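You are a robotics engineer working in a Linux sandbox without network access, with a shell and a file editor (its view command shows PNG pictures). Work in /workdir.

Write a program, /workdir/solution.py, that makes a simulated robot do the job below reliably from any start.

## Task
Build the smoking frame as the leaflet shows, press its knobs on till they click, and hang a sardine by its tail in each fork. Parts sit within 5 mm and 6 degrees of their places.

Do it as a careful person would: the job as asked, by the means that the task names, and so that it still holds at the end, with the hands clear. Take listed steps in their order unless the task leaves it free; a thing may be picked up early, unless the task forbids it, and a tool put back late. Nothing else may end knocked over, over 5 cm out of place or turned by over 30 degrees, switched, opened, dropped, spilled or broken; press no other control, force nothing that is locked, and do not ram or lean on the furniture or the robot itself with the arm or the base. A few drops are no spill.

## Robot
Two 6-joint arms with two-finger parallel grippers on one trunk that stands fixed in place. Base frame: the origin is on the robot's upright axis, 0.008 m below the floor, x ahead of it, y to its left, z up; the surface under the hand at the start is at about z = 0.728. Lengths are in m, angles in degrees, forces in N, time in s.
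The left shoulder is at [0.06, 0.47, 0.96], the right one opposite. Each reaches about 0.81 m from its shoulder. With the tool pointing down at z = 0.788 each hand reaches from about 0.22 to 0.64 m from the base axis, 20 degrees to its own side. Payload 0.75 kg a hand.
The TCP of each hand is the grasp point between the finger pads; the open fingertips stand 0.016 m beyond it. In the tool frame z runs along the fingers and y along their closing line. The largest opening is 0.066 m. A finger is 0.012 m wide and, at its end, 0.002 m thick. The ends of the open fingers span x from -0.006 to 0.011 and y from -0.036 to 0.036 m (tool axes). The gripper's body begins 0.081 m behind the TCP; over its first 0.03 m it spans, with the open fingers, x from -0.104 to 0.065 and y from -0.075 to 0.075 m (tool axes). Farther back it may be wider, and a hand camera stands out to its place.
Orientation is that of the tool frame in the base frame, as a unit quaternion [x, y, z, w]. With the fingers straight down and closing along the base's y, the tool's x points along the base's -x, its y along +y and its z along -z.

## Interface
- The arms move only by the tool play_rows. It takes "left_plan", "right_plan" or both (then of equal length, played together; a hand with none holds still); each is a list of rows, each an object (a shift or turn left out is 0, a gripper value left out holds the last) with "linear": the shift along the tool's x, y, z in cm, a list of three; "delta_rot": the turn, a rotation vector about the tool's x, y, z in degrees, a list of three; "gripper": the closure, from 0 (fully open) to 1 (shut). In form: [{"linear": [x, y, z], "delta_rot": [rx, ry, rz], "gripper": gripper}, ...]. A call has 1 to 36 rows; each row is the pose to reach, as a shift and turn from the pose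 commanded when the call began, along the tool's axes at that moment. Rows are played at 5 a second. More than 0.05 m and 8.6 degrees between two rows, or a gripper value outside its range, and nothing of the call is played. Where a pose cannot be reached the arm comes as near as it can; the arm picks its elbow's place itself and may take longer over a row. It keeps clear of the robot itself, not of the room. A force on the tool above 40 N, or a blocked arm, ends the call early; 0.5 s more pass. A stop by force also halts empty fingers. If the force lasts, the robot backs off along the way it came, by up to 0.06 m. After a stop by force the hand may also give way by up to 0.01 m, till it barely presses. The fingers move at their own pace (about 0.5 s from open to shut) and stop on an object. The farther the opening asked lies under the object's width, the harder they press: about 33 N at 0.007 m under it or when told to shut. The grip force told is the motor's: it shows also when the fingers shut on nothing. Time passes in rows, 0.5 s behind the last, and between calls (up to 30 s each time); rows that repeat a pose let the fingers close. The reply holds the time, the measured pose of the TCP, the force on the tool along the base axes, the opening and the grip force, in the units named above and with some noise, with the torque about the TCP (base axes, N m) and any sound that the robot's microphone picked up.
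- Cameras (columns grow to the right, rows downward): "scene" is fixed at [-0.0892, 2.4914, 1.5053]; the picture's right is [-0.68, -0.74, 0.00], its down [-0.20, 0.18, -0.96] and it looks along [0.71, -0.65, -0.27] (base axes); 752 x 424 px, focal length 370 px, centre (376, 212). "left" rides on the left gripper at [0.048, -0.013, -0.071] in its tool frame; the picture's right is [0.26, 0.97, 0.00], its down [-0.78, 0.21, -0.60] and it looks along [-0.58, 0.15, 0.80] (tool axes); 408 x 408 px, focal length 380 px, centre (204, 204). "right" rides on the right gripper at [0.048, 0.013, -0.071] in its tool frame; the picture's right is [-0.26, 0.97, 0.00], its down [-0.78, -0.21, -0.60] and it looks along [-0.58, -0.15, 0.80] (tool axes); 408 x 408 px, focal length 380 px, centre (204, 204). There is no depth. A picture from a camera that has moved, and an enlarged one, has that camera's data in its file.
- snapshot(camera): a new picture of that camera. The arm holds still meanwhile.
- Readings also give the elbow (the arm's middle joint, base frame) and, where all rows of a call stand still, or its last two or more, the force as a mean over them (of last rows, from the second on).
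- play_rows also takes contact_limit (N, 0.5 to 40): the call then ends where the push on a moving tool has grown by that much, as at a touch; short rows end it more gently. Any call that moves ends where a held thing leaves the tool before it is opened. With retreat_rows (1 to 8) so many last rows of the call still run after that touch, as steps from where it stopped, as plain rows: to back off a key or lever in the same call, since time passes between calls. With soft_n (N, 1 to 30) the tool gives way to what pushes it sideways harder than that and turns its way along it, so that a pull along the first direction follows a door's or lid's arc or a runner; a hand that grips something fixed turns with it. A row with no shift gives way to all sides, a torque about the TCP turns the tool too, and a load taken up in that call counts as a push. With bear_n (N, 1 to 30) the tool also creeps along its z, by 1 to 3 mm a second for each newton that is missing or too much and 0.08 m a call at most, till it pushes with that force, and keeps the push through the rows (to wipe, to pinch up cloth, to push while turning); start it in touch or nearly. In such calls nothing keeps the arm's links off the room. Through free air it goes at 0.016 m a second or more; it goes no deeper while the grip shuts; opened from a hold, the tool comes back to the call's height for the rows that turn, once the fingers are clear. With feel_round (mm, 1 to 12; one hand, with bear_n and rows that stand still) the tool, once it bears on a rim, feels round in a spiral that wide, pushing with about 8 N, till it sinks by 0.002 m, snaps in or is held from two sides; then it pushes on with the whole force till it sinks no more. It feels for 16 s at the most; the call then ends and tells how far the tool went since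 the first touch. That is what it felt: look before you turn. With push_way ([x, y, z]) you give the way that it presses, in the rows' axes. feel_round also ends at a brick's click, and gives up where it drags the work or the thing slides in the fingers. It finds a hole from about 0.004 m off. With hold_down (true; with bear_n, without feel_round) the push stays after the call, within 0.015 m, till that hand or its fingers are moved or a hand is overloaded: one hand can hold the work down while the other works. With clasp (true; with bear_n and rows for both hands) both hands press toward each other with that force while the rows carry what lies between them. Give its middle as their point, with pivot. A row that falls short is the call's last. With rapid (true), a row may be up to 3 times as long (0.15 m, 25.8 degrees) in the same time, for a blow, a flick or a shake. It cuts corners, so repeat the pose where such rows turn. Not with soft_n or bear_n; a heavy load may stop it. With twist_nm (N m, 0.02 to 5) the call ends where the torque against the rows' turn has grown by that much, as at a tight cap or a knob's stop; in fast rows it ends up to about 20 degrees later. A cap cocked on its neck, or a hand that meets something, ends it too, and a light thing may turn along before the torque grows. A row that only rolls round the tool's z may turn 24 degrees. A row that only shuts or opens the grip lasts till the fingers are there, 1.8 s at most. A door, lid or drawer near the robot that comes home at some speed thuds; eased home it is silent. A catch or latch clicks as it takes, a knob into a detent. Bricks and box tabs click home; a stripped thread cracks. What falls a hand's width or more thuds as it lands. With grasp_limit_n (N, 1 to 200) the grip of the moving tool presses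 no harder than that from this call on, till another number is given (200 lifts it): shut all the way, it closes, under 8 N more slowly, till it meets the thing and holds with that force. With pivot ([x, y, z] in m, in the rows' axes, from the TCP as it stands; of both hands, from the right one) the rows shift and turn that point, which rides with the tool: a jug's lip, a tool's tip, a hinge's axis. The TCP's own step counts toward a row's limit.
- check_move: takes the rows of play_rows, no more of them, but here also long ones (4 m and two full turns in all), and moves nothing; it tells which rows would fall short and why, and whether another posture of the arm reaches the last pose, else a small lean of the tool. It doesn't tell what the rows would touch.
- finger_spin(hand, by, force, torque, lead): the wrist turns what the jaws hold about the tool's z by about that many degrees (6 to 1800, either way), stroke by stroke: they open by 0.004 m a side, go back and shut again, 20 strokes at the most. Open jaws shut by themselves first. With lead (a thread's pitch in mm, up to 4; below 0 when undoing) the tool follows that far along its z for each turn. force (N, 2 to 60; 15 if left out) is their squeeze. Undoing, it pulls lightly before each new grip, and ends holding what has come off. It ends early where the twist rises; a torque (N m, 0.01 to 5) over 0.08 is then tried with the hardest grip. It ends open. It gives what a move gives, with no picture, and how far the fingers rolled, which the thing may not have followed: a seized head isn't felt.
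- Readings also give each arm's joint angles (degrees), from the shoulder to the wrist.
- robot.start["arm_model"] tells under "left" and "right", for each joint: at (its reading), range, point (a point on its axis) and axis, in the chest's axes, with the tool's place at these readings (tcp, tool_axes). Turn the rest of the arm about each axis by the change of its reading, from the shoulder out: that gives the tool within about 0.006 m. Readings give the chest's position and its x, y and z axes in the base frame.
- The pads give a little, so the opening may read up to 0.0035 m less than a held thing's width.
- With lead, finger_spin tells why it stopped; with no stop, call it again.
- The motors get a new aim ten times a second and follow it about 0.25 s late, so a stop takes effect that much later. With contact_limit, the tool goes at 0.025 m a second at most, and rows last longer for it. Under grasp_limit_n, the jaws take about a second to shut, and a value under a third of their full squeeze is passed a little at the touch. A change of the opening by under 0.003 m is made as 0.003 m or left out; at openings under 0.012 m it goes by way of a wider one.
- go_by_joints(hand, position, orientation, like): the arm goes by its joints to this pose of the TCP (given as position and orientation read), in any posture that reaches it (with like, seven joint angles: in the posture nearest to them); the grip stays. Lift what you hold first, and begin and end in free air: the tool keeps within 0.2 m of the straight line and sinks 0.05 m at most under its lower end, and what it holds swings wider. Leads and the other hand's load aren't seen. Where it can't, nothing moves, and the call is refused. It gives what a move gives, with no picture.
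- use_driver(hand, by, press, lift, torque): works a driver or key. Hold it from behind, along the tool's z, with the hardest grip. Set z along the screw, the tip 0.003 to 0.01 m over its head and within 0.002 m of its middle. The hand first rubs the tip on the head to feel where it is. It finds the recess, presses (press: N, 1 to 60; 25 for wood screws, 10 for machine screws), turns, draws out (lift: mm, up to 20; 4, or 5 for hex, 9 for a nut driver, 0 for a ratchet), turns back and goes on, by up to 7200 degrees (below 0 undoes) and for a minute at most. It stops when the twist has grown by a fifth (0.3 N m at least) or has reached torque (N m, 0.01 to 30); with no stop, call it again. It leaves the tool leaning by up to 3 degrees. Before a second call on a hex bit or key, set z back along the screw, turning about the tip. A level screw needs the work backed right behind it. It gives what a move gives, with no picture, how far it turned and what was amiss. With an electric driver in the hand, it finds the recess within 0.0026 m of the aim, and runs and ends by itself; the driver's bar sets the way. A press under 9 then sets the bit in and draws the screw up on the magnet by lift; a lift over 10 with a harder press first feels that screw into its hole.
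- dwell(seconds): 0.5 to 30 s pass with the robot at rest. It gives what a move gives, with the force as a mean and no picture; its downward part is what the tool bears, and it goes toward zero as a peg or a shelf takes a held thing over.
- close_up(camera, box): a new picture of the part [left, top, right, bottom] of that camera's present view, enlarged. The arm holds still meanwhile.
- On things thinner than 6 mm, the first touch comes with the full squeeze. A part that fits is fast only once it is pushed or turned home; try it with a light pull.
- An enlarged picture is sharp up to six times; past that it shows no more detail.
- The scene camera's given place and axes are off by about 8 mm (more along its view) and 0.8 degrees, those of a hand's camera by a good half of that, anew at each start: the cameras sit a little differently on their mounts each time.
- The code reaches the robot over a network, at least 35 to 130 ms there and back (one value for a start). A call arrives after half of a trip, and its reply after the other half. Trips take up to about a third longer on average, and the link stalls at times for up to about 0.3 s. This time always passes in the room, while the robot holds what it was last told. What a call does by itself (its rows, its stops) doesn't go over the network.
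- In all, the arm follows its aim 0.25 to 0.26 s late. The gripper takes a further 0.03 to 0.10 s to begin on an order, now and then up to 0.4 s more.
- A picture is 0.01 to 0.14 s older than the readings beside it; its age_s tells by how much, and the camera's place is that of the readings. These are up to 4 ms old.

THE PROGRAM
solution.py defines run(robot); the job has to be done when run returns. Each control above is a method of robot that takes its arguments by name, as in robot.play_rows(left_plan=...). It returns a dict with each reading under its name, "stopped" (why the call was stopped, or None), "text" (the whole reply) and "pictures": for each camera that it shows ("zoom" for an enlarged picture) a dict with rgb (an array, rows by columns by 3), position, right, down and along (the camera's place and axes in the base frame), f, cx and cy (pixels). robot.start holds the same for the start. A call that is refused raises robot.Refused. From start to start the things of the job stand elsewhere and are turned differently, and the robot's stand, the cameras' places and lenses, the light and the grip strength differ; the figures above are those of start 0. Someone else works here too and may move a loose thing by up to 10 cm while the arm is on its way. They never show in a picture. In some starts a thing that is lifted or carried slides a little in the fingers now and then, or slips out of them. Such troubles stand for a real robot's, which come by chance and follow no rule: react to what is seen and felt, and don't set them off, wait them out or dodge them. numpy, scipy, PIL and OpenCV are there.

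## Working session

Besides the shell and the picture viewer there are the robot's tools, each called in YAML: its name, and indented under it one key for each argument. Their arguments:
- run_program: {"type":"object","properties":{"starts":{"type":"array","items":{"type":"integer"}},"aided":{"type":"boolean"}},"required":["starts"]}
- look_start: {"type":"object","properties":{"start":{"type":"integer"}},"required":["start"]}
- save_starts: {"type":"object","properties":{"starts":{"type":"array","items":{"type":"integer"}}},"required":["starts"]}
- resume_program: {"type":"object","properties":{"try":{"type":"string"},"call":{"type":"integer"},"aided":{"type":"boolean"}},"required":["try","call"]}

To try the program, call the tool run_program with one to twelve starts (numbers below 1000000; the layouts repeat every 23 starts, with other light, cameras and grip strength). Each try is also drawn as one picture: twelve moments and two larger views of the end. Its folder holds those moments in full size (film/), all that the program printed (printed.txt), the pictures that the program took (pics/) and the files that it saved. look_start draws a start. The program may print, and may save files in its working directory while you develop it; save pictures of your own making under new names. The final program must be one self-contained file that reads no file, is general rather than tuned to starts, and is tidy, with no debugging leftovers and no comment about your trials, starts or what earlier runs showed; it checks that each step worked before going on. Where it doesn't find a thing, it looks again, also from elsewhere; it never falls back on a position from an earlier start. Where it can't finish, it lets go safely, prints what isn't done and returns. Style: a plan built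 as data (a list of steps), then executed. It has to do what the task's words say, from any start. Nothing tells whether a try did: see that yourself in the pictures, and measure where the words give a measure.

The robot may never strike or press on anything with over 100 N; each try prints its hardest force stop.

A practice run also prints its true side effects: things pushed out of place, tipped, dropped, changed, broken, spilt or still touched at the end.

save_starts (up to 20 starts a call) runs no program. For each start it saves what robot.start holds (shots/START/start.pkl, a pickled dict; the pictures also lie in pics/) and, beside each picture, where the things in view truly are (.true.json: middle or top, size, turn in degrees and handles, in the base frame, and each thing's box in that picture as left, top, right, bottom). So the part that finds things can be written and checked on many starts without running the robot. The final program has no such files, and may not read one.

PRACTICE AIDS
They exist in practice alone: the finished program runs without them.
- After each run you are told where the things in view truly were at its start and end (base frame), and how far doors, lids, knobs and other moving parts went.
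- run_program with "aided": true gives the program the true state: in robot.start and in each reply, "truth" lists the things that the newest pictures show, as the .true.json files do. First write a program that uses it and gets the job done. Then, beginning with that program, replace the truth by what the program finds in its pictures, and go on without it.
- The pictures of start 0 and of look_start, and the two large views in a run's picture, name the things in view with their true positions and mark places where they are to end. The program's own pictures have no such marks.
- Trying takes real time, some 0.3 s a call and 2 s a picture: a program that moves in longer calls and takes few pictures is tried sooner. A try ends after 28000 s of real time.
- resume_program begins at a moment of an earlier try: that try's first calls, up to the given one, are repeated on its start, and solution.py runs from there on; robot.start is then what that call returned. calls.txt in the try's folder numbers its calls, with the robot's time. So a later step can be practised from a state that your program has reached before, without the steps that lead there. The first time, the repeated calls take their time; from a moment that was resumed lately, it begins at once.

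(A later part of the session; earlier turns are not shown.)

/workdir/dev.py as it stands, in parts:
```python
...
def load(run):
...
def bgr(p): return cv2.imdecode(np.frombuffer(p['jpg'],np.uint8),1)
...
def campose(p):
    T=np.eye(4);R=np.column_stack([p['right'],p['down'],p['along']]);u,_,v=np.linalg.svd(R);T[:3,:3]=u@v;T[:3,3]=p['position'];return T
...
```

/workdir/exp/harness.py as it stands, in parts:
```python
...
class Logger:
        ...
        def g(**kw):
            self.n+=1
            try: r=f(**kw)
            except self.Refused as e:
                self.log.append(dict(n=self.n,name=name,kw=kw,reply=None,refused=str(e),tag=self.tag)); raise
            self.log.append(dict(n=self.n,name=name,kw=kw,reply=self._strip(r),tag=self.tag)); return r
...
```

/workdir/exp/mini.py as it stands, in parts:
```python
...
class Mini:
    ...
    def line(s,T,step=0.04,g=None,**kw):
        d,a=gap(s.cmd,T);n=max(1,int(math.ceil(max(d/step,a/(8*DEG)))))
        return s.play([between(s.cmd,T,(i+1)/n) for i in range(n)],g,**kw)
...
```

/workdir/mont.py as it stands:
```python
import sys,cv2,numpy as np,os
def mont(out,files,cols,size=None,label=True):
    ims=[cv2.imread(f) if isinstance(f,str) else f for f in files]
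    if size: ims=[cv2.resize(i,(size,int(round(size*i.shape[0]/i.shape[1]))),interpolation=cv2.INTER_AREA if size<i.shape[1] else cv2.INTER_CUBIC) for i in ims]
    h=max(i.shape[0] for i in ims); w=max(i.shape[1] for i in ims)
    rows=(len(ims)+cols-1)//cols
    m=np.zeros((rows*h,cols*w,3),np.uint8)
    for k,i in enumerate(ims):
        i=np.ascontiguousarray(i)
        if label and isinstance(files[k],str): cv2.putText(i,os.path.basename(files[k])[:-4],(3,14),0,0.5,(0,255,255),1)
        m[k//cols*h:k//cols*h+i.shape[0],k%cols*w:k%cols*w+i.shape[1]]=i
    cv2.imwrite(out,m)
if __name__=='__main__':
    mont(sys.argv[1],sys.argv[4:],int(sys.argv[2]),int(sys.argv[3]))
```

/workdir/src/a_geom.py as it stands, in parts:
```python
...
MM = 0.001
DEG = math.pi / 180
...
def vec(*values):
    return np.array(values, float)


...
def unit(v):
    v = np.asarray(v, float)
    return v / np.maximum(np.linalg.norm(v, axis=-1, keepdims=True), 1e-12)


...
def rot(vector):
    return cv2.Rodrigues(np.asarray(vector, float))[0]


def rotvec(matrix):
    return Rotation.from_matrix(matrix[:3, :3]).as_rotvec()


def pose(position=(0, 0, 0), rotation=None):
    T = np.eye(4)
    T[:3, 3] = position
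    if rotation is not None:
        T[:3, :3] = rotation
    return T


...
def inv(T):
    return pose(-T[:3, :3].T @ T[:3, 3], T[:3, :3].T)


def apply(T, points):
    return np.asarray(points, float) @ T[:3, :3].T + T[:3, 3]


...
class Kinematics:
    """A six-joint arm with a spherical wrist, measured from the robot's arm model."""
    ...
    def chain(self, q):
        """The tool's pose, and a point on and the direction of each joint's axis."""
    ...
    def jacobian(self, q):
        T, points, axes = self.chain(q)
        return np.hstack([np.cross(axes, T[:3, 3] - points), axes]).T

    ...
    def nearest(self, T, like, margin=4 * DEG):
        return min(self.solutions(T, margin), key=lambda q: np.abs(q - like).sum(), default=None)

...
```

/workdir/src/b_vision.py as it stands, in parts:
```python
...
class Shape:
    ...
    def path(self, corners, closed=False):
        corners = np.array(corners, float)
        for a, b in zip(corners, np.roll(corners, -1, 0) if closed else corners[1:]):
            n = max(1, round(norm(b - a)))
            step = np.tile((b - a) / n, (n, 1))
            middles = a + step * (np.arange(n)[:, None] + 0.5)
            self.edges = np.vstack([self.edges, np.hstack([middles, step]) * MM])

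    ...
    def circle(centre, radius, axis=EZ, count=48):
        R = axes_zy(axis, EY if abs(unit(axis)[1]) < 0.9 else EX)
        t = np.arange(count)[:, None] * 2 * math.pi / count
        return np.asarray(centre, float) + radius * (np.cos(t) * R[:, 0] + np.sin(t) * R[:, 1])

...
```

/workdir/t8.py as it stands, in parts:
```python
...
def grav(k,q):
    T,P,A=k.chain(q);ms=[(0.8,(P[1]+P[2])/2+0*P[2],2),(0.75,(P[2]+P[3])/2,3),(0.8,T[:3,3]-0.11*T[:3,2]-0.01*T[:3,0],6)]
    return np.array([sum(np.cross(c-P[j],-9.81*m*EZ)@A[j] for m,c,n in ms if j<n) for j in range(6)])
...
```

```bash
cd /workdir; python3 -c "import matplotlib; print(matplotlib.__version__)"; cat > t9.py <<'E'
from t8 import *
def fuse(k,r,h):
    q=np.array(r[h+'_joint angles'])[Kinematics.JOINTS]*DEG
    k.shoulder=np.array(r['chest position'])+[0.06,0.47*(1 if h=='left' else -1),0]
    T,P,A=k.chain(q);J=k.jacobian(q);Je=np.cross(A,P[2]-P).T*[1,1,0,0,0,0]
    e=np.r_[(r[h+'_position']-T[:3,3])/5e-5,rotvec(Rotation.from_quat(r[h+'_orientation']).as_matrix()@T[:3,:3].T)/6e-4,np.zeros(6)]
    return q+np.linalg.lstsq(np.vstack([J[:3]/5e-5,J[3:]/6e-4,np.eye(6)/5e-4]),e,rcond=None)[0]
im=np.full((6*170,1700,3),255,np.uint8)
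for ri,run in enumerate(('009_start1','009_start34')):
    log,_=load(run)
    for h in('left','right'):
        k=Kinematics(log[0]['reply']['arm_model'][h],vec(0,0,.96));D=[]
        for e in log:
            if e['name']=='play_rows' and e['tag'][0]==h:
                q=fuse(k,e['reply'],h);D.append([q,k.nearest(e['tag'][1],q,-1),grav(k,q)])
        D=np.array(D);off=(D[:,0]-D[:,1])/DEG;mv=np.diff(D[:,0],axis=0,prepend=D[:1,0])/DEG
        for j in range(6):
            m=abs(mv[:,j])>0.08;s=np.sign(mv[m,j]);g=D[m,2,j];A=np.c_[g,-s,-s*abs(g),s*0+1];c=np.linalg.lstsq(A.T@A+1e-3*np.eye(4),A.T@off[m,j],rcond=None)[0];print(run,h,j,c,(A@c-off[m,j]).std().round(2),'g',g.min().round(2),g.max().round(2))
            if h=='left':
                for i in range(min(96,len(D))):
                    x=ri*850+10+i*8;y=j*170+110
                    cv2.line(im,(x,y),(x+8,y),(200,200,200));cv2.circle(im,(x,int(y-off[i,j]*50)),2,(255,0,0),-1);cv2.line(im,(x,y),(x,int(y-np.clip(mv[i,j],-.6,.6)*100)),(0,0,255))
cv2.imwrite('my/m.png',im)
E
python3 t9.py
```

```text
009_start1 left 0 [0.    0.333 0.    0.017] 0.09 g 0.0 0.0
009_start1 left 1 [ 0.093  0.893 -0.057  0.295] 0.26 g 4.78 8.47
009_start1 left 2 [  2.887   8.803  -2.215 -10.04 ] 0.55 g 3.74 3.9
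009_start1 left 3 [ 0.624  0.076 -0.066 -0.006] 0.22 g -0.18 0.61
009_start1 left 4 [ 0.138 -0.002 -0.356 -0.045] 0.31 g -0.0 0.59
009_start1 left 5 [-3.843  0.236 -1.072  0.007] 0.22 g -0.03 0.05
009_start1 right 0 [ 0.     0.278  0.    -0.019] 0.09 g 0.0 0.0
009_start1 right 1 [ 0.161  0.104  0.08  -0.179] 0.22 g 3.7 8.66
009_start1 right 2 [-0.502 -1.148  0.373  2.684] 0.39 g 3.45 3.88
009_start1 right 3 [ 0.882  0.098 -0.08  -0.059] 0.17 g -0.34 0.61
009_start1 right 4 [ 1.116  0.066 -0.339 -0.197] 0.24 g 0.01 0.44
009_start1 right 5 [-5.654  0.049  5.281  0.01 ] 0.19 g -0.04 0.04
009_start34 left 0 [0.    0.26  0.    0.068] 0.12 g 0.0 0.0
009_start34 left 1 [ 0.124  0.572 -0.001  0.15 ] 0.2 g 4.8 8.49
009_start34 left 2 [ 2.675 14.866 -3.842 -9.293] 0.42 g 3.74 3.91
009_start34 left 3 [ 0.664  0.004 -0.014 -0.06 ] 0.19 g -0.17 0.61
009_start34 left 4 [ 0.156  0.051 -0.077 -0.048] 0.32 g -0.0 0.59
009_start34 left 5 [-3.957  0.002  4.582  0.085] 0.18 g -0.03 0.05
009_start34 right 0 [0.    0.293 0.    0.009] 0.08 g 0.0 0.0
009_start34 right 1 [ 0.18   0.242  0.06  -0.162] 0.23 g 3.71 8.68
009_start34 right 2 [ 0.134 -3.556  1.016  0.183] 0.31 g 3.45 3.88
009_start34 right 3 [ 0.895  0.003  0.18  -0.037] 0.17 g -0.34 0.61
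009_start34 right 4 [ 0.421 -0.029  0.203 -0.008] 0.26 g 0.01 0.44
009_start34 right 5 [-1.788  0.088  2.265  0.022] 0.17 g -0.04 0.04Traceback (most recent call last):
  File "<string>", line 1, in <module>
    import matplotlib; print(matplotlib.__version__)
    ^^^^^^^^^^^^^^^^^
ModuleNotFoundError: No module named 'matplotlib'
```

View /workdir/my/m.png

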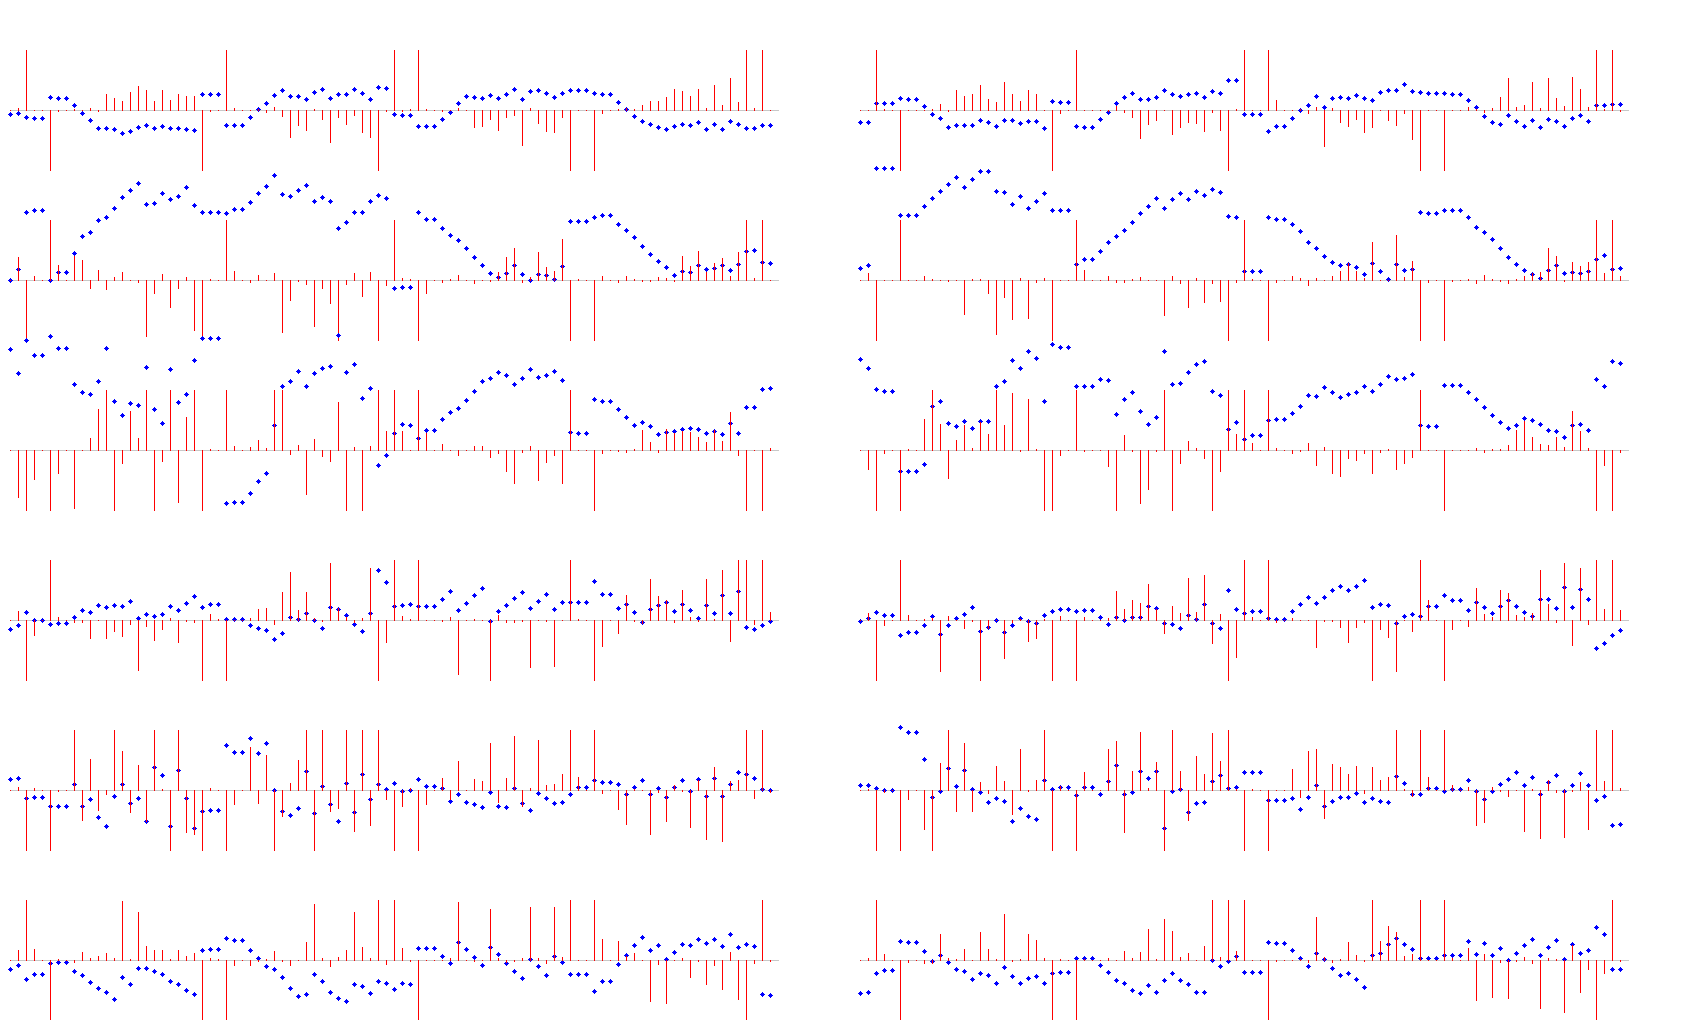

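save_starts:
  starts: [32,55,78,41,64,87,45,68,91,33,56,79,40,63,86,39,62,38,23,46]

```text
shots/32: start.pkl, pics/000_scene.true.json, pics/000_right.true.json, pics/000_left.true.json
shots/55: start.pkl, pics/000_scene.true.json, pics/000_right.true.json, pics/000_left.true.json
shots/78: start.pkl, pics/000_scene.true.json, pics/000_right.true.json, pics/000_left.true.json
shots/41: start.pkl, pics/000_scene.true.json, pics/000_right.true.json, pics/000_left.true.json
shots/64: start.pkl, pics/000_scene.true.json, pics/000_right.true.json, pics/000_left.true.json
shots/87: start.pkl, pics/000_scene.true.json, pics/000_right.true.json, pics/000_left.true.json
shots/45: start.pkl, pics/000_scene.true.json, pics/000_right.true.json, pics/000_left.true.json
shots/68: start.pkl, pics/000_scene.true.json, pics/000_right.true.json, pics/000_left.true.json
shots/91: start.pkl, pics/000_scene.true.json, pics/000_right.true.json, pics/000_left.true.json
shots/33: start.pkl, pics/000_scene.true.json, pics/000_right.true.json, pics/000_left.true.json
shots/56: start.pkl, pics/000_scene.true.json, pics/000_right.true.json, pics/000_left.true.json
shots/79: start.pkl, pics/000_scene.true.json, pics/000_right.true.json, pics/000_left.true.json
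shots/40: start.pkl, pics/000_scene.true.json, pics/000_right.true.json, pics/000_left.true.json
shots/63: start.pkl, pics/000_scene.true.json, pics/000_right.true.json, pics/000_left.true.json
shots/86: start.pkl, pics/000_scene.true.json, pics/000_right.true.json, pics/000_left.true.json
shots/39: start.pkl, pics/000_scene.true.json, pics/000_right.true.json, pics/000_left.true.json
shots/62: start.pkl, pics/000_scene.true.json, pics/000_right.true.json, pics/000_left.true.json
shots/38: start.pkl, pics/000_scene.true.json, pics/000_right.true.json, pics/000_left.true.json
shots/23: start.pkl, pics/000_scene.true.json, pics/000_right.true.json, pics/000_left.true.json
shots/46: start.pkl, pics/000_scene.true.json, pics/000_right.true.json, pics/000_left.true.json
```

```bash
cd /workdir; cat > t10.py <<'E'
from dev import *
log,pics=load('008')
ims=[]
for p in [pics[-5],pics[-4],pics[-3]]:
    im=np.clip(255*(bgr(p)/255.)**0.55,0,255).astype(np.uint8);im=cv2.resize(im,None,fx=1.5,fy=1.5,interpolation=cv2.INTER_CUBIC);ims.append(im)
mont('my/m.png',ims,3)
for s in sorted([int(x) for x in os.listdir('shots')],key=lambda s:(s%23,s)):
    if not any(os.path.isdir(f'shots/{s%23+23*k}') for k in(1,2)): continue
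    th={}
    for c in ['scene','left','right']:
        for t in json.load(open(f'shots/{s}/pics/000_{c}.true.json'))['things']: th[(t['name'],tuple(t['centre']))]=t
    R=lambda t:min(np.hypot(t['centre'][0]-.06,t['centre'][1]-y) for y in(.47,-.47))
    b=[t for t in th.values() if t['name']=='frame base'][0];f=max([t for t in th.values() if t['name']=='brined sardine'],key=R)
    print(s%23,s,b['centre'],b['yaw'],'far fish %.3f'%R(f),f['centre'][:2],f['yaw'],'minx',min(t['centre'][0] for t in th.values()),[(t['centre'],t['size'],t['yaw'],t['tilt']) for t in th.values() if t['name']=='leaflet'])
p=pickle.load(open('shots/8/start.pkl','rb'))['pictures']['scene'];T=campose(p)
for z in(0.80,0.82,0.833):
    r=T[:3,:3]@np.array([[(133-376)/p['f'],(232-212)/p['f'],1],[0,(237-212)/p['f'],1]]).T;print(z,(T[:3,3:]+r*(z-T[2,3])/r[2]).T.ravel())
E
python3 t10.py
```

```text
0 0 [0.599, 0.221, 0.746] -98.0 far fish 0.727 [0.708, -0.14] -165.0 minx 0.328 []
0 23 [0.582, -0.128, 0.737] -98.0 far fish 0.631 [0.691, -0.49] -165.0 minx 0.311 []
0 46 [0.582, -0.128, 0.729] -98.0 far fish 0.631 [0.691, -0.49] -165.0 minx 0.311 []
9 9 [0.627, -0.082, 0.737] -88.0 far fish 0.676 [0.708, 0.277] 85.0 minx 0.322 []
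9 32 [0.627, -0.083, 0.736] -88.0 far fish 0.676 [0.708, 0.277] 85.0 minx 0.324 []
9 55 [0.627, -0.083, 0.739] -88.0 far fish 0.676 [0.708, 0.277] 85.0 minx 0.322 []
9 78 [0.627, -0.083, 0.734] -88.0 far fish 0.676 [0.708, 0.277] 85.0 minx 0.324 []
10 10 [0.614, -0.213, 0.746] -87.0 far fish 0.731 [0.79, -0.508] -144.0 minx 0.356 []
10 33 [0.562, -0.064, 0.735] -87.0 far fish 0.687 [0.738, -0.359] -144.0 minx 0.303 []
10 56 [0.562, -0.064, 0.732] -87.0 far fish 0.687 [0.738, -0.359] -144.0 minx 0.303 []
10 79 [0.562, -0.064, 0.743] -87.0 far fish 0.687 [0.738, -0.359] -144.0 minx 0.303 []
15 15 [0.532, -0.014, 0.737] -83.0 far fish 0.706 [0.748, -0.313] 116.0 minx 0.285 []
15 38 [0.532, -0.014, 0.735] -83.0 far fish 0.706 [0.748, -0.313] 116.0 minx 0.285 []
16 16 [0.545, -0.012, 0.729] -85.0 far fish 0.716 [0.772, -0.397] 79.0 minx 0.279 []
16 39 [0.49, 0.032, 0.732] -85.0 far fish 0.667 [0.717, -0.353] 79.0 minx 0.224 []
16 62 [0.545, -0.012, 0.743] -85.0 far fish 0.716 [0.772, -0.397] 79.0 minx 0.279 []
17 17 [0.563, 0.274, 0.746] -79.0 far fish 0.730 [0.704, -0.127] -27.0 minx 0.298 []
17 40 [0.565, 0.024, 0.737] -79.0 far fish 0.654 [0.707, -0.376] -27.0 minx 0.302 []
17 63 [0.565, 0.024, 0.729] -79.0 far fish 0.653 [0.706, -0.377] -27.0 minx 0.3 []
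17 86 [0.565, 0.024, 0.744] -79.0 far fish 0.653 [0.706, -0.377] -27.0 minx 0.302 []
18 18 [0.622, 0.29, 0.747] -179.0 far fish 0.718 [0.624, -0.025] 129.0 minx 0.244 []
18 41 [0.622, 0.29, 0.738] -179.0 far fish 0.718 [0.624, -0.025] 129.0 minx 0.244 []
18 64 [0.622, 0.29, 0.739] -179.0 far fish 0.718 [0.624, -0.025] 129.0 minx 0.244 []
18 87 [0.605, -0.063, 0.73] -179.0 far fish 0.554 [0.606, -0.378] 129.0 minx 0.227 []
22 22 [0.675, -0.181, 0.736] -19.0 far fish 0.613 [0.635, 0.257] 88.0 minx 0.267 []
22 45 [0.587, -0.523, 0.732] -19.0 far fish 0.621 [0.547, -0.085] 88.0 minx 0.179 []
22 68 [0.631, -0.126, 0.742] -19.0 far fish 0.554 [0.591, 0.312] 88.0 minx 0.223 []
22 91 [0.587, -0.523, 0.735] -19.0 far fish 0.621 [0.547, -0.085] 88.0 minx 0.179 [([0.735, -0.091, 0.849], [0.42, 0.193, 0.265], -90.0, 0)]
0.8 [0.193 0.621 0.8   0.192 0.009 0.8  ]
0.82 [0.183 0.603 0.82  0.182 0.008 0.82 ]
0.833 [0.177 0.591 0.833 0.176 0.008 0.833]
```

View /workdir/my/m.png

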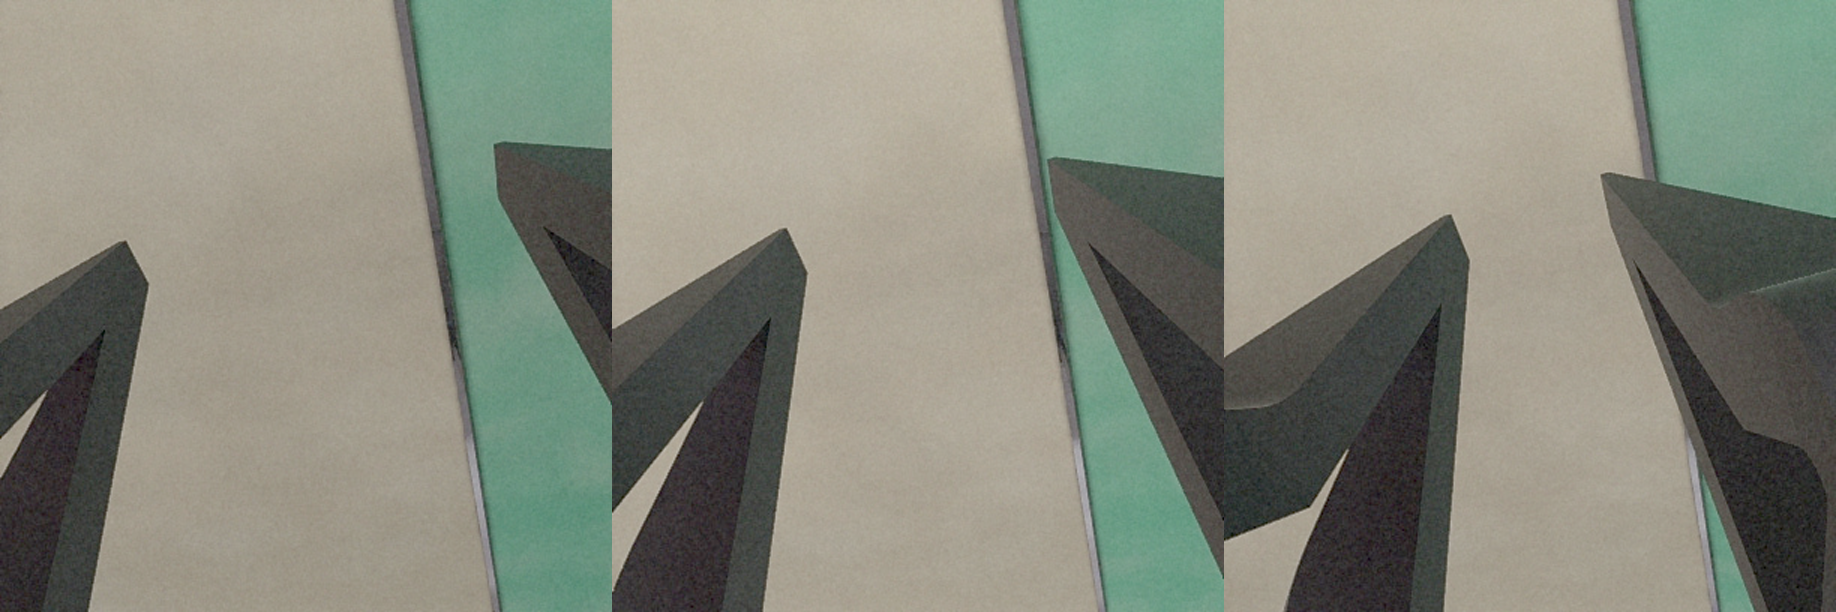

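```bash
cd /workdir; cat > t11.py <<'E'
from dev import *
exec(open('src/a_geom.py').read())
M=pose([0.04683,0.01214,-0.07046],Rotation.from_matrix(np.array([[-0.2562,0.9666,-0.0003],[-0.7755,-0.2057,-0.5968],[-0.5769,-0.1527,0.8024]]).T).as_matrix())
print(Rotation.from_matrix(M[:3,:3]).as_quat())
W=[65.9,47,27]
pts={(0,-1):[(126,240.5),(148.5,284),(106,329)],(0,1):[(494,143.5),(498,198),(544,227)],(1,-1):[(175,228.5),(195,272),(158,317)],(1,1):[(436,158),(442,211),(476,242)],(2,-1):[(227,214.5),(245.5,260),(217,303)],(2,1):[(377,174),(385,224),(408,256)]}
px={(0,-1):(88,612),(0,1):(612,403),(1,-1):(160,612),(1,1):(612,552),(2,-1):(218,612),(2,1):(535,612)}
mx={(1,-1):(0,405),(0,-1):(0,350),(1,1):(612,276),(2,1):(490,302),(2,-1):(50,402)}
ox={(0,-1):(0,310),(0,1):(612,149),(1,-1):(0,329),(1,1):(612,177),(2,-1):(0,358),(2,1):(612,218)}
def res(x):
    C=inv(M@pose(x[:3]*MM,rot(x[3:6]*DEG)));r=list(x[3:6]/0.4)
    def P(p,i,s):
        c=apply(C,np.array([p[0],s*(p[1]+W[i]/2+x[14]),p[2]])*MM);return (c[:2]/c[2]*379.7+204)*1.5
    A=np.array([-6,0,16]);B=np.array([x[6],0,x[7]]);Cc=np.array([x[8],0,x[9]])
    for (i,s),l in pts.items():
        for p,u in zip((A,B,Cc),l): r+=list(P(p,i,s)-u)
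    for D,p0,d in((px,B,[x[10],0,-1]),(mx,A,[x[11],0,-1]),(ox,A+[0,x[13],0],[x[11],x[12],-1])):
        for (i,s),u in D.items():
            a=P(p0,i,s);b=unit(P(p0+np.array(d)*10,i,s)-a);r.append((u-a)@[b[1],-b[0]])
    return r
r=optimize.least_squares(res,np.r_[np.zeros(6),6,16,3,0,.3,-.2,.3,1,0]);print(r.x,r.fun.std())
E
python3 t11.py
```

```text
[-0.192 -0.249  0.752  0.579]
[    36.455     86.936    126.225     88.925    -18.531    -11.675     24.098     47.724    -15.893     32.406 -21774.688   1305.594 155094.254   3605.832      6.382] 36.333287716315525
```

save_starts:
  starts: [24,25,26,27,28,29,30,31,35,36,37,42,43,44,47,48,49,50,51,52]

```text
shots/24: start.pkl, pics/000_scene.true.json, pics/000_right.true.json, pics/000_left.true.json
shots/25: start.pkl, pics/000_scene.true.json, pics/000_right.true.json, pics/000_left.true.json
shots/26: start.pkl, pics/000_scene.true.json, pics/000_right.true.json, pics/000_left.true.json
shots/27: start.pkl, pics/000_scene.true.json, pics/000_right.true.json, pics/000_left.true.json
shots/28: start.pkl, pics/000_scene.true.json, pics/000_right.true.json, pics/000_left.true.json
shots/29: start.pkl, pics/000_scene.true.json, pics/000_right.true.json, pics/000_left.true.json
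shots/30: start.pkl, pics/000_scene.true.json, pics/000_right.true.json, pics/000_left.true.json
shots/31: start.pkl, pics/000_scene.true.json, pics/000_right.true.json, pics/000_left.true.json
shots/35: start.pkl, pics/000_scene.true.json, pics/000_right.true.json, pics/000_left.true.json
shots/36: start.pkl, pics/000_scene.true.json, pics/000_right.true.json, pics/000_left.true.json
shots/37: start.pkl, pics/000_scene.true.json, pics/000_right.true.json, pics/000_left.true.json
shots/42: start.pkl, pics/000_scene.true.json, pics/000_right.true.json, pics/000_left.true.json
shots/43: start.pkl, pics/000_scene.true.json, pics/000_right.true.json, pics/000_left.true.json
shots/44: start.pkl, pics/000_scene.true.json, pics/000_right.true.json, pics/000_left.true.json
shots/47: start.pkl, pics/000_scene.true.json, pics/000_right.true.json, pics/000_left.true.json
shots/48: start.pkl, pics/000_scene.true.json, pics/000_right.true.json, pics/000_left.true.json
shots/49: start.pkl, pics/000_scene.true.json, pics/000_right.true.json, pics/000_left.true.json
shots/50: start.pkl, pics/000_scene.true.json, pics/000_right.true.json, pics/000_left.true.json
shots/51: start.pkl, pics/000_scene.true.json, pics/000_right.true.json, pics/000_left.true.json
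shots/52: start.pkl, pics/000_scene.true.json, pics/000_right.true.json, pics/000_left.true.json
```

save_starts:
  starts: [53,54,57,58,59,60,61,65,66,67,69,70,71,72,73,74,75,76,77,80]

```text
shots/53: start.pkl, pics/000_scene.true.json, pics/000_right.true.json, pics/000_left.true.json
shots/54: start.pkl, pics/000_scene.true.json, pics/000_right.true.json, pics/000_left.true.json
shots/57: start.pkl, pics/000_scene.true.json, pics/000_right.true.json, pics/000_left.true.json
shots/58: start.pkl, pics/000_scene.true.json, pics/000_right.true.json, pics/000_left.true.json
shots/59: start.pkl, pics/000_scene.true.json, pics/000_right.true.json, pics/000_left.true.json
shots/60: start.pkl, pics/000_scene.true.json, pics/000_right.true.json, pics/000_left.true.json
shots/61: start.pkl, pics/000_scene.true.json, pics/000_right.true.json, pics/000_left.true.json
shots/65: start.pkl, pics/000_scene.true.json, pics/000_right.true.json, pics/000_left.true.json
shots/66: start.pkl, pics/000_scene.true.json, pics/000_right.true.json, pics/000_left.true.json
shots/67: start.pkl, pics/000_scene.true.json, pics/000_right.true.json, pics/000_left.true.json
shots/69: start.pkl, pics/000_scene.true.json, pics/000_right.true.json, pics/000_left.true.json
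shots/70: start.pkl, pics/000_scene.true.json, pics/000_right.true.json, pics/000_left.true.json
shots/71: start.pkl, pics/000_scene.true.json, pics/000_right.true.json, pics/000_left.true.json
shots/72: start.pkl, pics/000_scene.true.json, pics/000_right.true.json, pics/000_left.true.json
shots/73: start.pkl, pics/000_scene.true.json, pics/000_right.true.json, pics/000_left.true.json
shots/74: start.pkl, pics/000_scene.true.json, pics/000_right.true.json, pics/000_left.true.json
shots/75: start.pkl, pics/000_scene.true.json, pics/000_right.true.json, pics/000_left.true.json
shots/76: start.pkl, pics/000_scene.true.json, pics/000_right.true.json, pics/000_left.true.json
shots/77: start.pkl, pics/000_scene.true.json, pics/000_right.true.json, pics/000_left.true.json
shots/80: start.pkl, pics/000_scene.true.json, pics/000_right.true.json, pics/000_left.true.json
```

```bash
cd /workdir; cat > t12.py <<'E'
from dev import *
L={}
for s in sorted([int(x) for x in os.listdir('shots')]):
    th={}
    for c in ['scene','left','right']:
        for t in json.load(open(f'shots/{s}/pics/000_{c}.true.json'))['things']: th[(t['name'],tuple(t['centre']))]=t
    R=lambda t:min(np.hypot(t['centre'][0]-.06,t['centre'][1]-y) for y in(.47,-.47))
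    b=[t for t in th.values() if t['name']=='frame base'][0];f=max([t for t in th.values() if t['name']=='brined sardine'],key=R)
    L.setdefault(s%23,[]).append('%d:(%.2f,%.2f,%d) f%.2f'%(s,*b['centre'][:2],b['yaw'],R(f)))
for k in L: print(' | '.join(L[k]))
E
python3 t12.py
```

```text
0:(0.60,0.22,-98) f0.73 | 23:(0.58,-0.13,-98) f0.63 | 46:(0.58,-0.13,-98) f0.63 | 69:(0.58,-0.13,-98) f0.63
1:(0.54,0.07,-90) f0.62 | 24:(0.54,0.07,-90) f0.62 | 47:(0.62,-0.24,-90) f0.71 | 70:(0.54,0.07,-90) f0.62
2:(0.55,0.12,97) f0.64 | 25:(0.55,-0.03,97) f0.61 | 48:(0.56,0.22,97) f0.68 | 71:(0.55,-0.03,97) f0.61
3:(0.57,-0.05,-92) f0.69 | 26:(0.59,0.34,-92) f0.84 | 49:(0.53,-0.00,-92) f0.65 | 72:(0.53,-0.00,-92) f0.65
4:(0.54,-0.07,-96) f0.61 | 27:(0.54,-0.07,-96) f0.61 | 50:(0.54,-0.07,-96) f0.61 | 73:(0.58,-0.08,-96) f0.66
5:(0.50,0.02,77) f0.54 | 28:(0.56,0.17,77) f0.64 | 51:(0.61,0.12,77) f0.66 | 74:(0.50,0.02,77) f0.54
6:(0.57,0.00,-87) f0.71 | 29:(0.57,0.00,-87) f0.71 | 52:(0.57,0.00,-87) f0.71 | 75:(0.58,-0.25,-87) f0.73
7:(0.48,-0.09,-83) f0.51 | 30:(0.48,-0.09,-83) f0.51 | 53:(0.48,-0.09,-83) f0.51 | 76:(0.48,-0.09,-83) f0.51
8:(0.57,-0.06,-88) f0.59 | 31:(0.57,-0.06,-88) f0.59 | 54:(0.52,-0.01,-88) f0.54 | 77:(0.52,-0.01,-88) f0.53
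9:(0.63,-0.08,-88) f0.68 | 32:(0.63,-0.08,-88) f0.68 | 55:(0.63,-0.08,-88) f0.68 | 78:(0.63,-0.08,-88) f0.68
10:(0.61,-0.21,-87) f0.73 | 33:(0.56,-0.06,-87) f0.69 | 56:(0.56,-0.06,-87) f0.69 | 79:(0.56,-0.06,-87) f0.69
11:(0.46,0.03,-89) f0.61 | 57:(0.61,0.03,-89) f0.75 | 80:(0.55,0.38,-89) f0.79
12:(0.54,-0.02,-96) f0.62 | 35:(0.60,0.03,-96) f0.68 | 58:(0.54,-0.02,-96) f0.62
13:(0.51,-0.01,-97) f0.59 | 36:(0.51,-0.01,-97) f0.59 | 59:(0.58,-0.31,-97) f0.74
14:(0.55,0.09,-92) f0.64 | 37:(0.50,-0.01,-92) f0.57 | 60:(0.50,-0.01,-92) f0.57
15:(0.53,-0.01,-83) f0.71 | 38:(0.53,-0.01,-83) f0.71 | 61:(0.53,-0.01,-83) f0.71
16:(0.55,-0.01,-85) f0.72 | 39:(0.49,0.03,-85) f0.67 | 62:(0.55,-0.01,-85) f0.72
17:(0.56,0.27,-79) f0.73 | 40:(0.56,0.02,-79) f0.65 | 63:(0.56,0.02,-79) f0.65 | 86:(0.56,0.02,-79) f0.65
18:(0.62,0.29,-179) f0.72 | 41:(0.62,0.29,-179) f0.72 | 64:(0.62,0.29,-179) f0.72 | 87:(0.60,-0.06,-179) f0.55
19:(0.48,0.04,-91) f0.59 | 42:(0.48,0.04,-91) f0.59 | 65:(0.58,-0.16,-91) f0.71
20:(0.59,-0.02,-101) f0.70 | 43:(0.59,-0.02,-101) f0.70 | 66:(0.58,-0.12,-100) f0.68
21:(0.57,0.03,81) f0.65 | 44:(0.55,0.29,81) f0.72 | 67:(0.57,0.03,81) f0.65
22:(0.68,-0.18,-19) f0.61 | 45:(0.59,-0.52,-19) f0.62 | 68:(0.63,-0.13,-19) f0.55 | 91:(0.59,-0.52,-19) f0.62
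```

```bash
cd /workdir; sed -i 's/A=np.array(\[-6,0,16\])/A=np.array([6,0,16])/; s/np.zeros(6),6,16,3,0,.3,-.2,.3,1,0/np.zeros(6),-6,16,0,0,-.2,.3,.3,1,0/' t11.py; python3 t11.py
```

```text
[-0.192 -0.249  0.752  0.579]
[ -4.616   5.667 -17.199   0.622   1.782   1.532  -5.282  16.199   2.817  -9.983  -0.099   0.28    0.225   2.539   3.471] 4.994711049885999
```

```bash
cd /workdir; python3 - <<'E'
s=open('t11.py').read()
s=s[:s.index('def res')]+'''
def res(x,show=False):
    C=inv(M@pose(x[:3]*MM,rot(x[3:6]*DEG)));r=list(x[3:6]/0.4)+list(x[:3]/4)
    def P(p,i,s):
        c=apply(C,np.array([p[0],s*(p[1]+W[i]/2*x[18]+x[14]),p[2]])*MM);return (c[:2]/c[2]*379.7+204)*1.5
    A=np.array([6,0,16]);B=np.array([x[6],x[15],x[7]]);Cc=np.array([x[8],x[16],x[9]])
    for (i,s),l in pts.items():
        for p,u in zip((A,B,Cc),l): r+=list(P(p,i,s)-u)
    for D,p0,d in((px,B,[x[10],x[17],-1]),(mx,A,[x[11],x[17],-1]),(ox,A+[0,x[13],0],[x[19],x[12],-1])):
        for (i,s),u in D.items():
            a=P(p0,i,s);b=unit(P(p0+np.array(d)*10,i,s)-a);r.append((u-a)@[b[1],-b[0]])
    return r
r=optimize.least_squares(res,np.r_[np.zeros(6),-6,16,0,0,-.2,.3,.3,1,0,0,0,0,1,.3],loss='soft_l1');print(r.x,r.fun.round(1))
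'''
exec(s)
E
```

```text
[-0.192 -0.249  0.752  0.579]
[ 0.303  1.094  0.213  0.009 -0.583  0.872 -2.234 13.765  0.581 -1.864 -0.399  0.18   0.426  1.387  0.145 -0.715  1.475  0.126  0.956  0.218] [  0.   -1.5   2.2   0.1   0.3   0.1   0.9  -0.3  -0.3  -0.2  -0.7   0.4   0.    0.3  -0.5  -0.6  -1.   -1.   -0.4  -0.8  -0.2   0.3   0.6  -0.2   0.5   0.9  -0.2   0.2   0.3  -0.3  -0.4  -0.5   0.2  -0.3   0.   -0.
   0.7   0.3  -0.3   1.3   0.4   1.8  -1.2  -1.3   9.8   6.2  -0.4  -2.5   5.2   0.9   0.2   0.2 -12.2  -0.1  -0.3  -0.9   0.    0.6   0.1]
```

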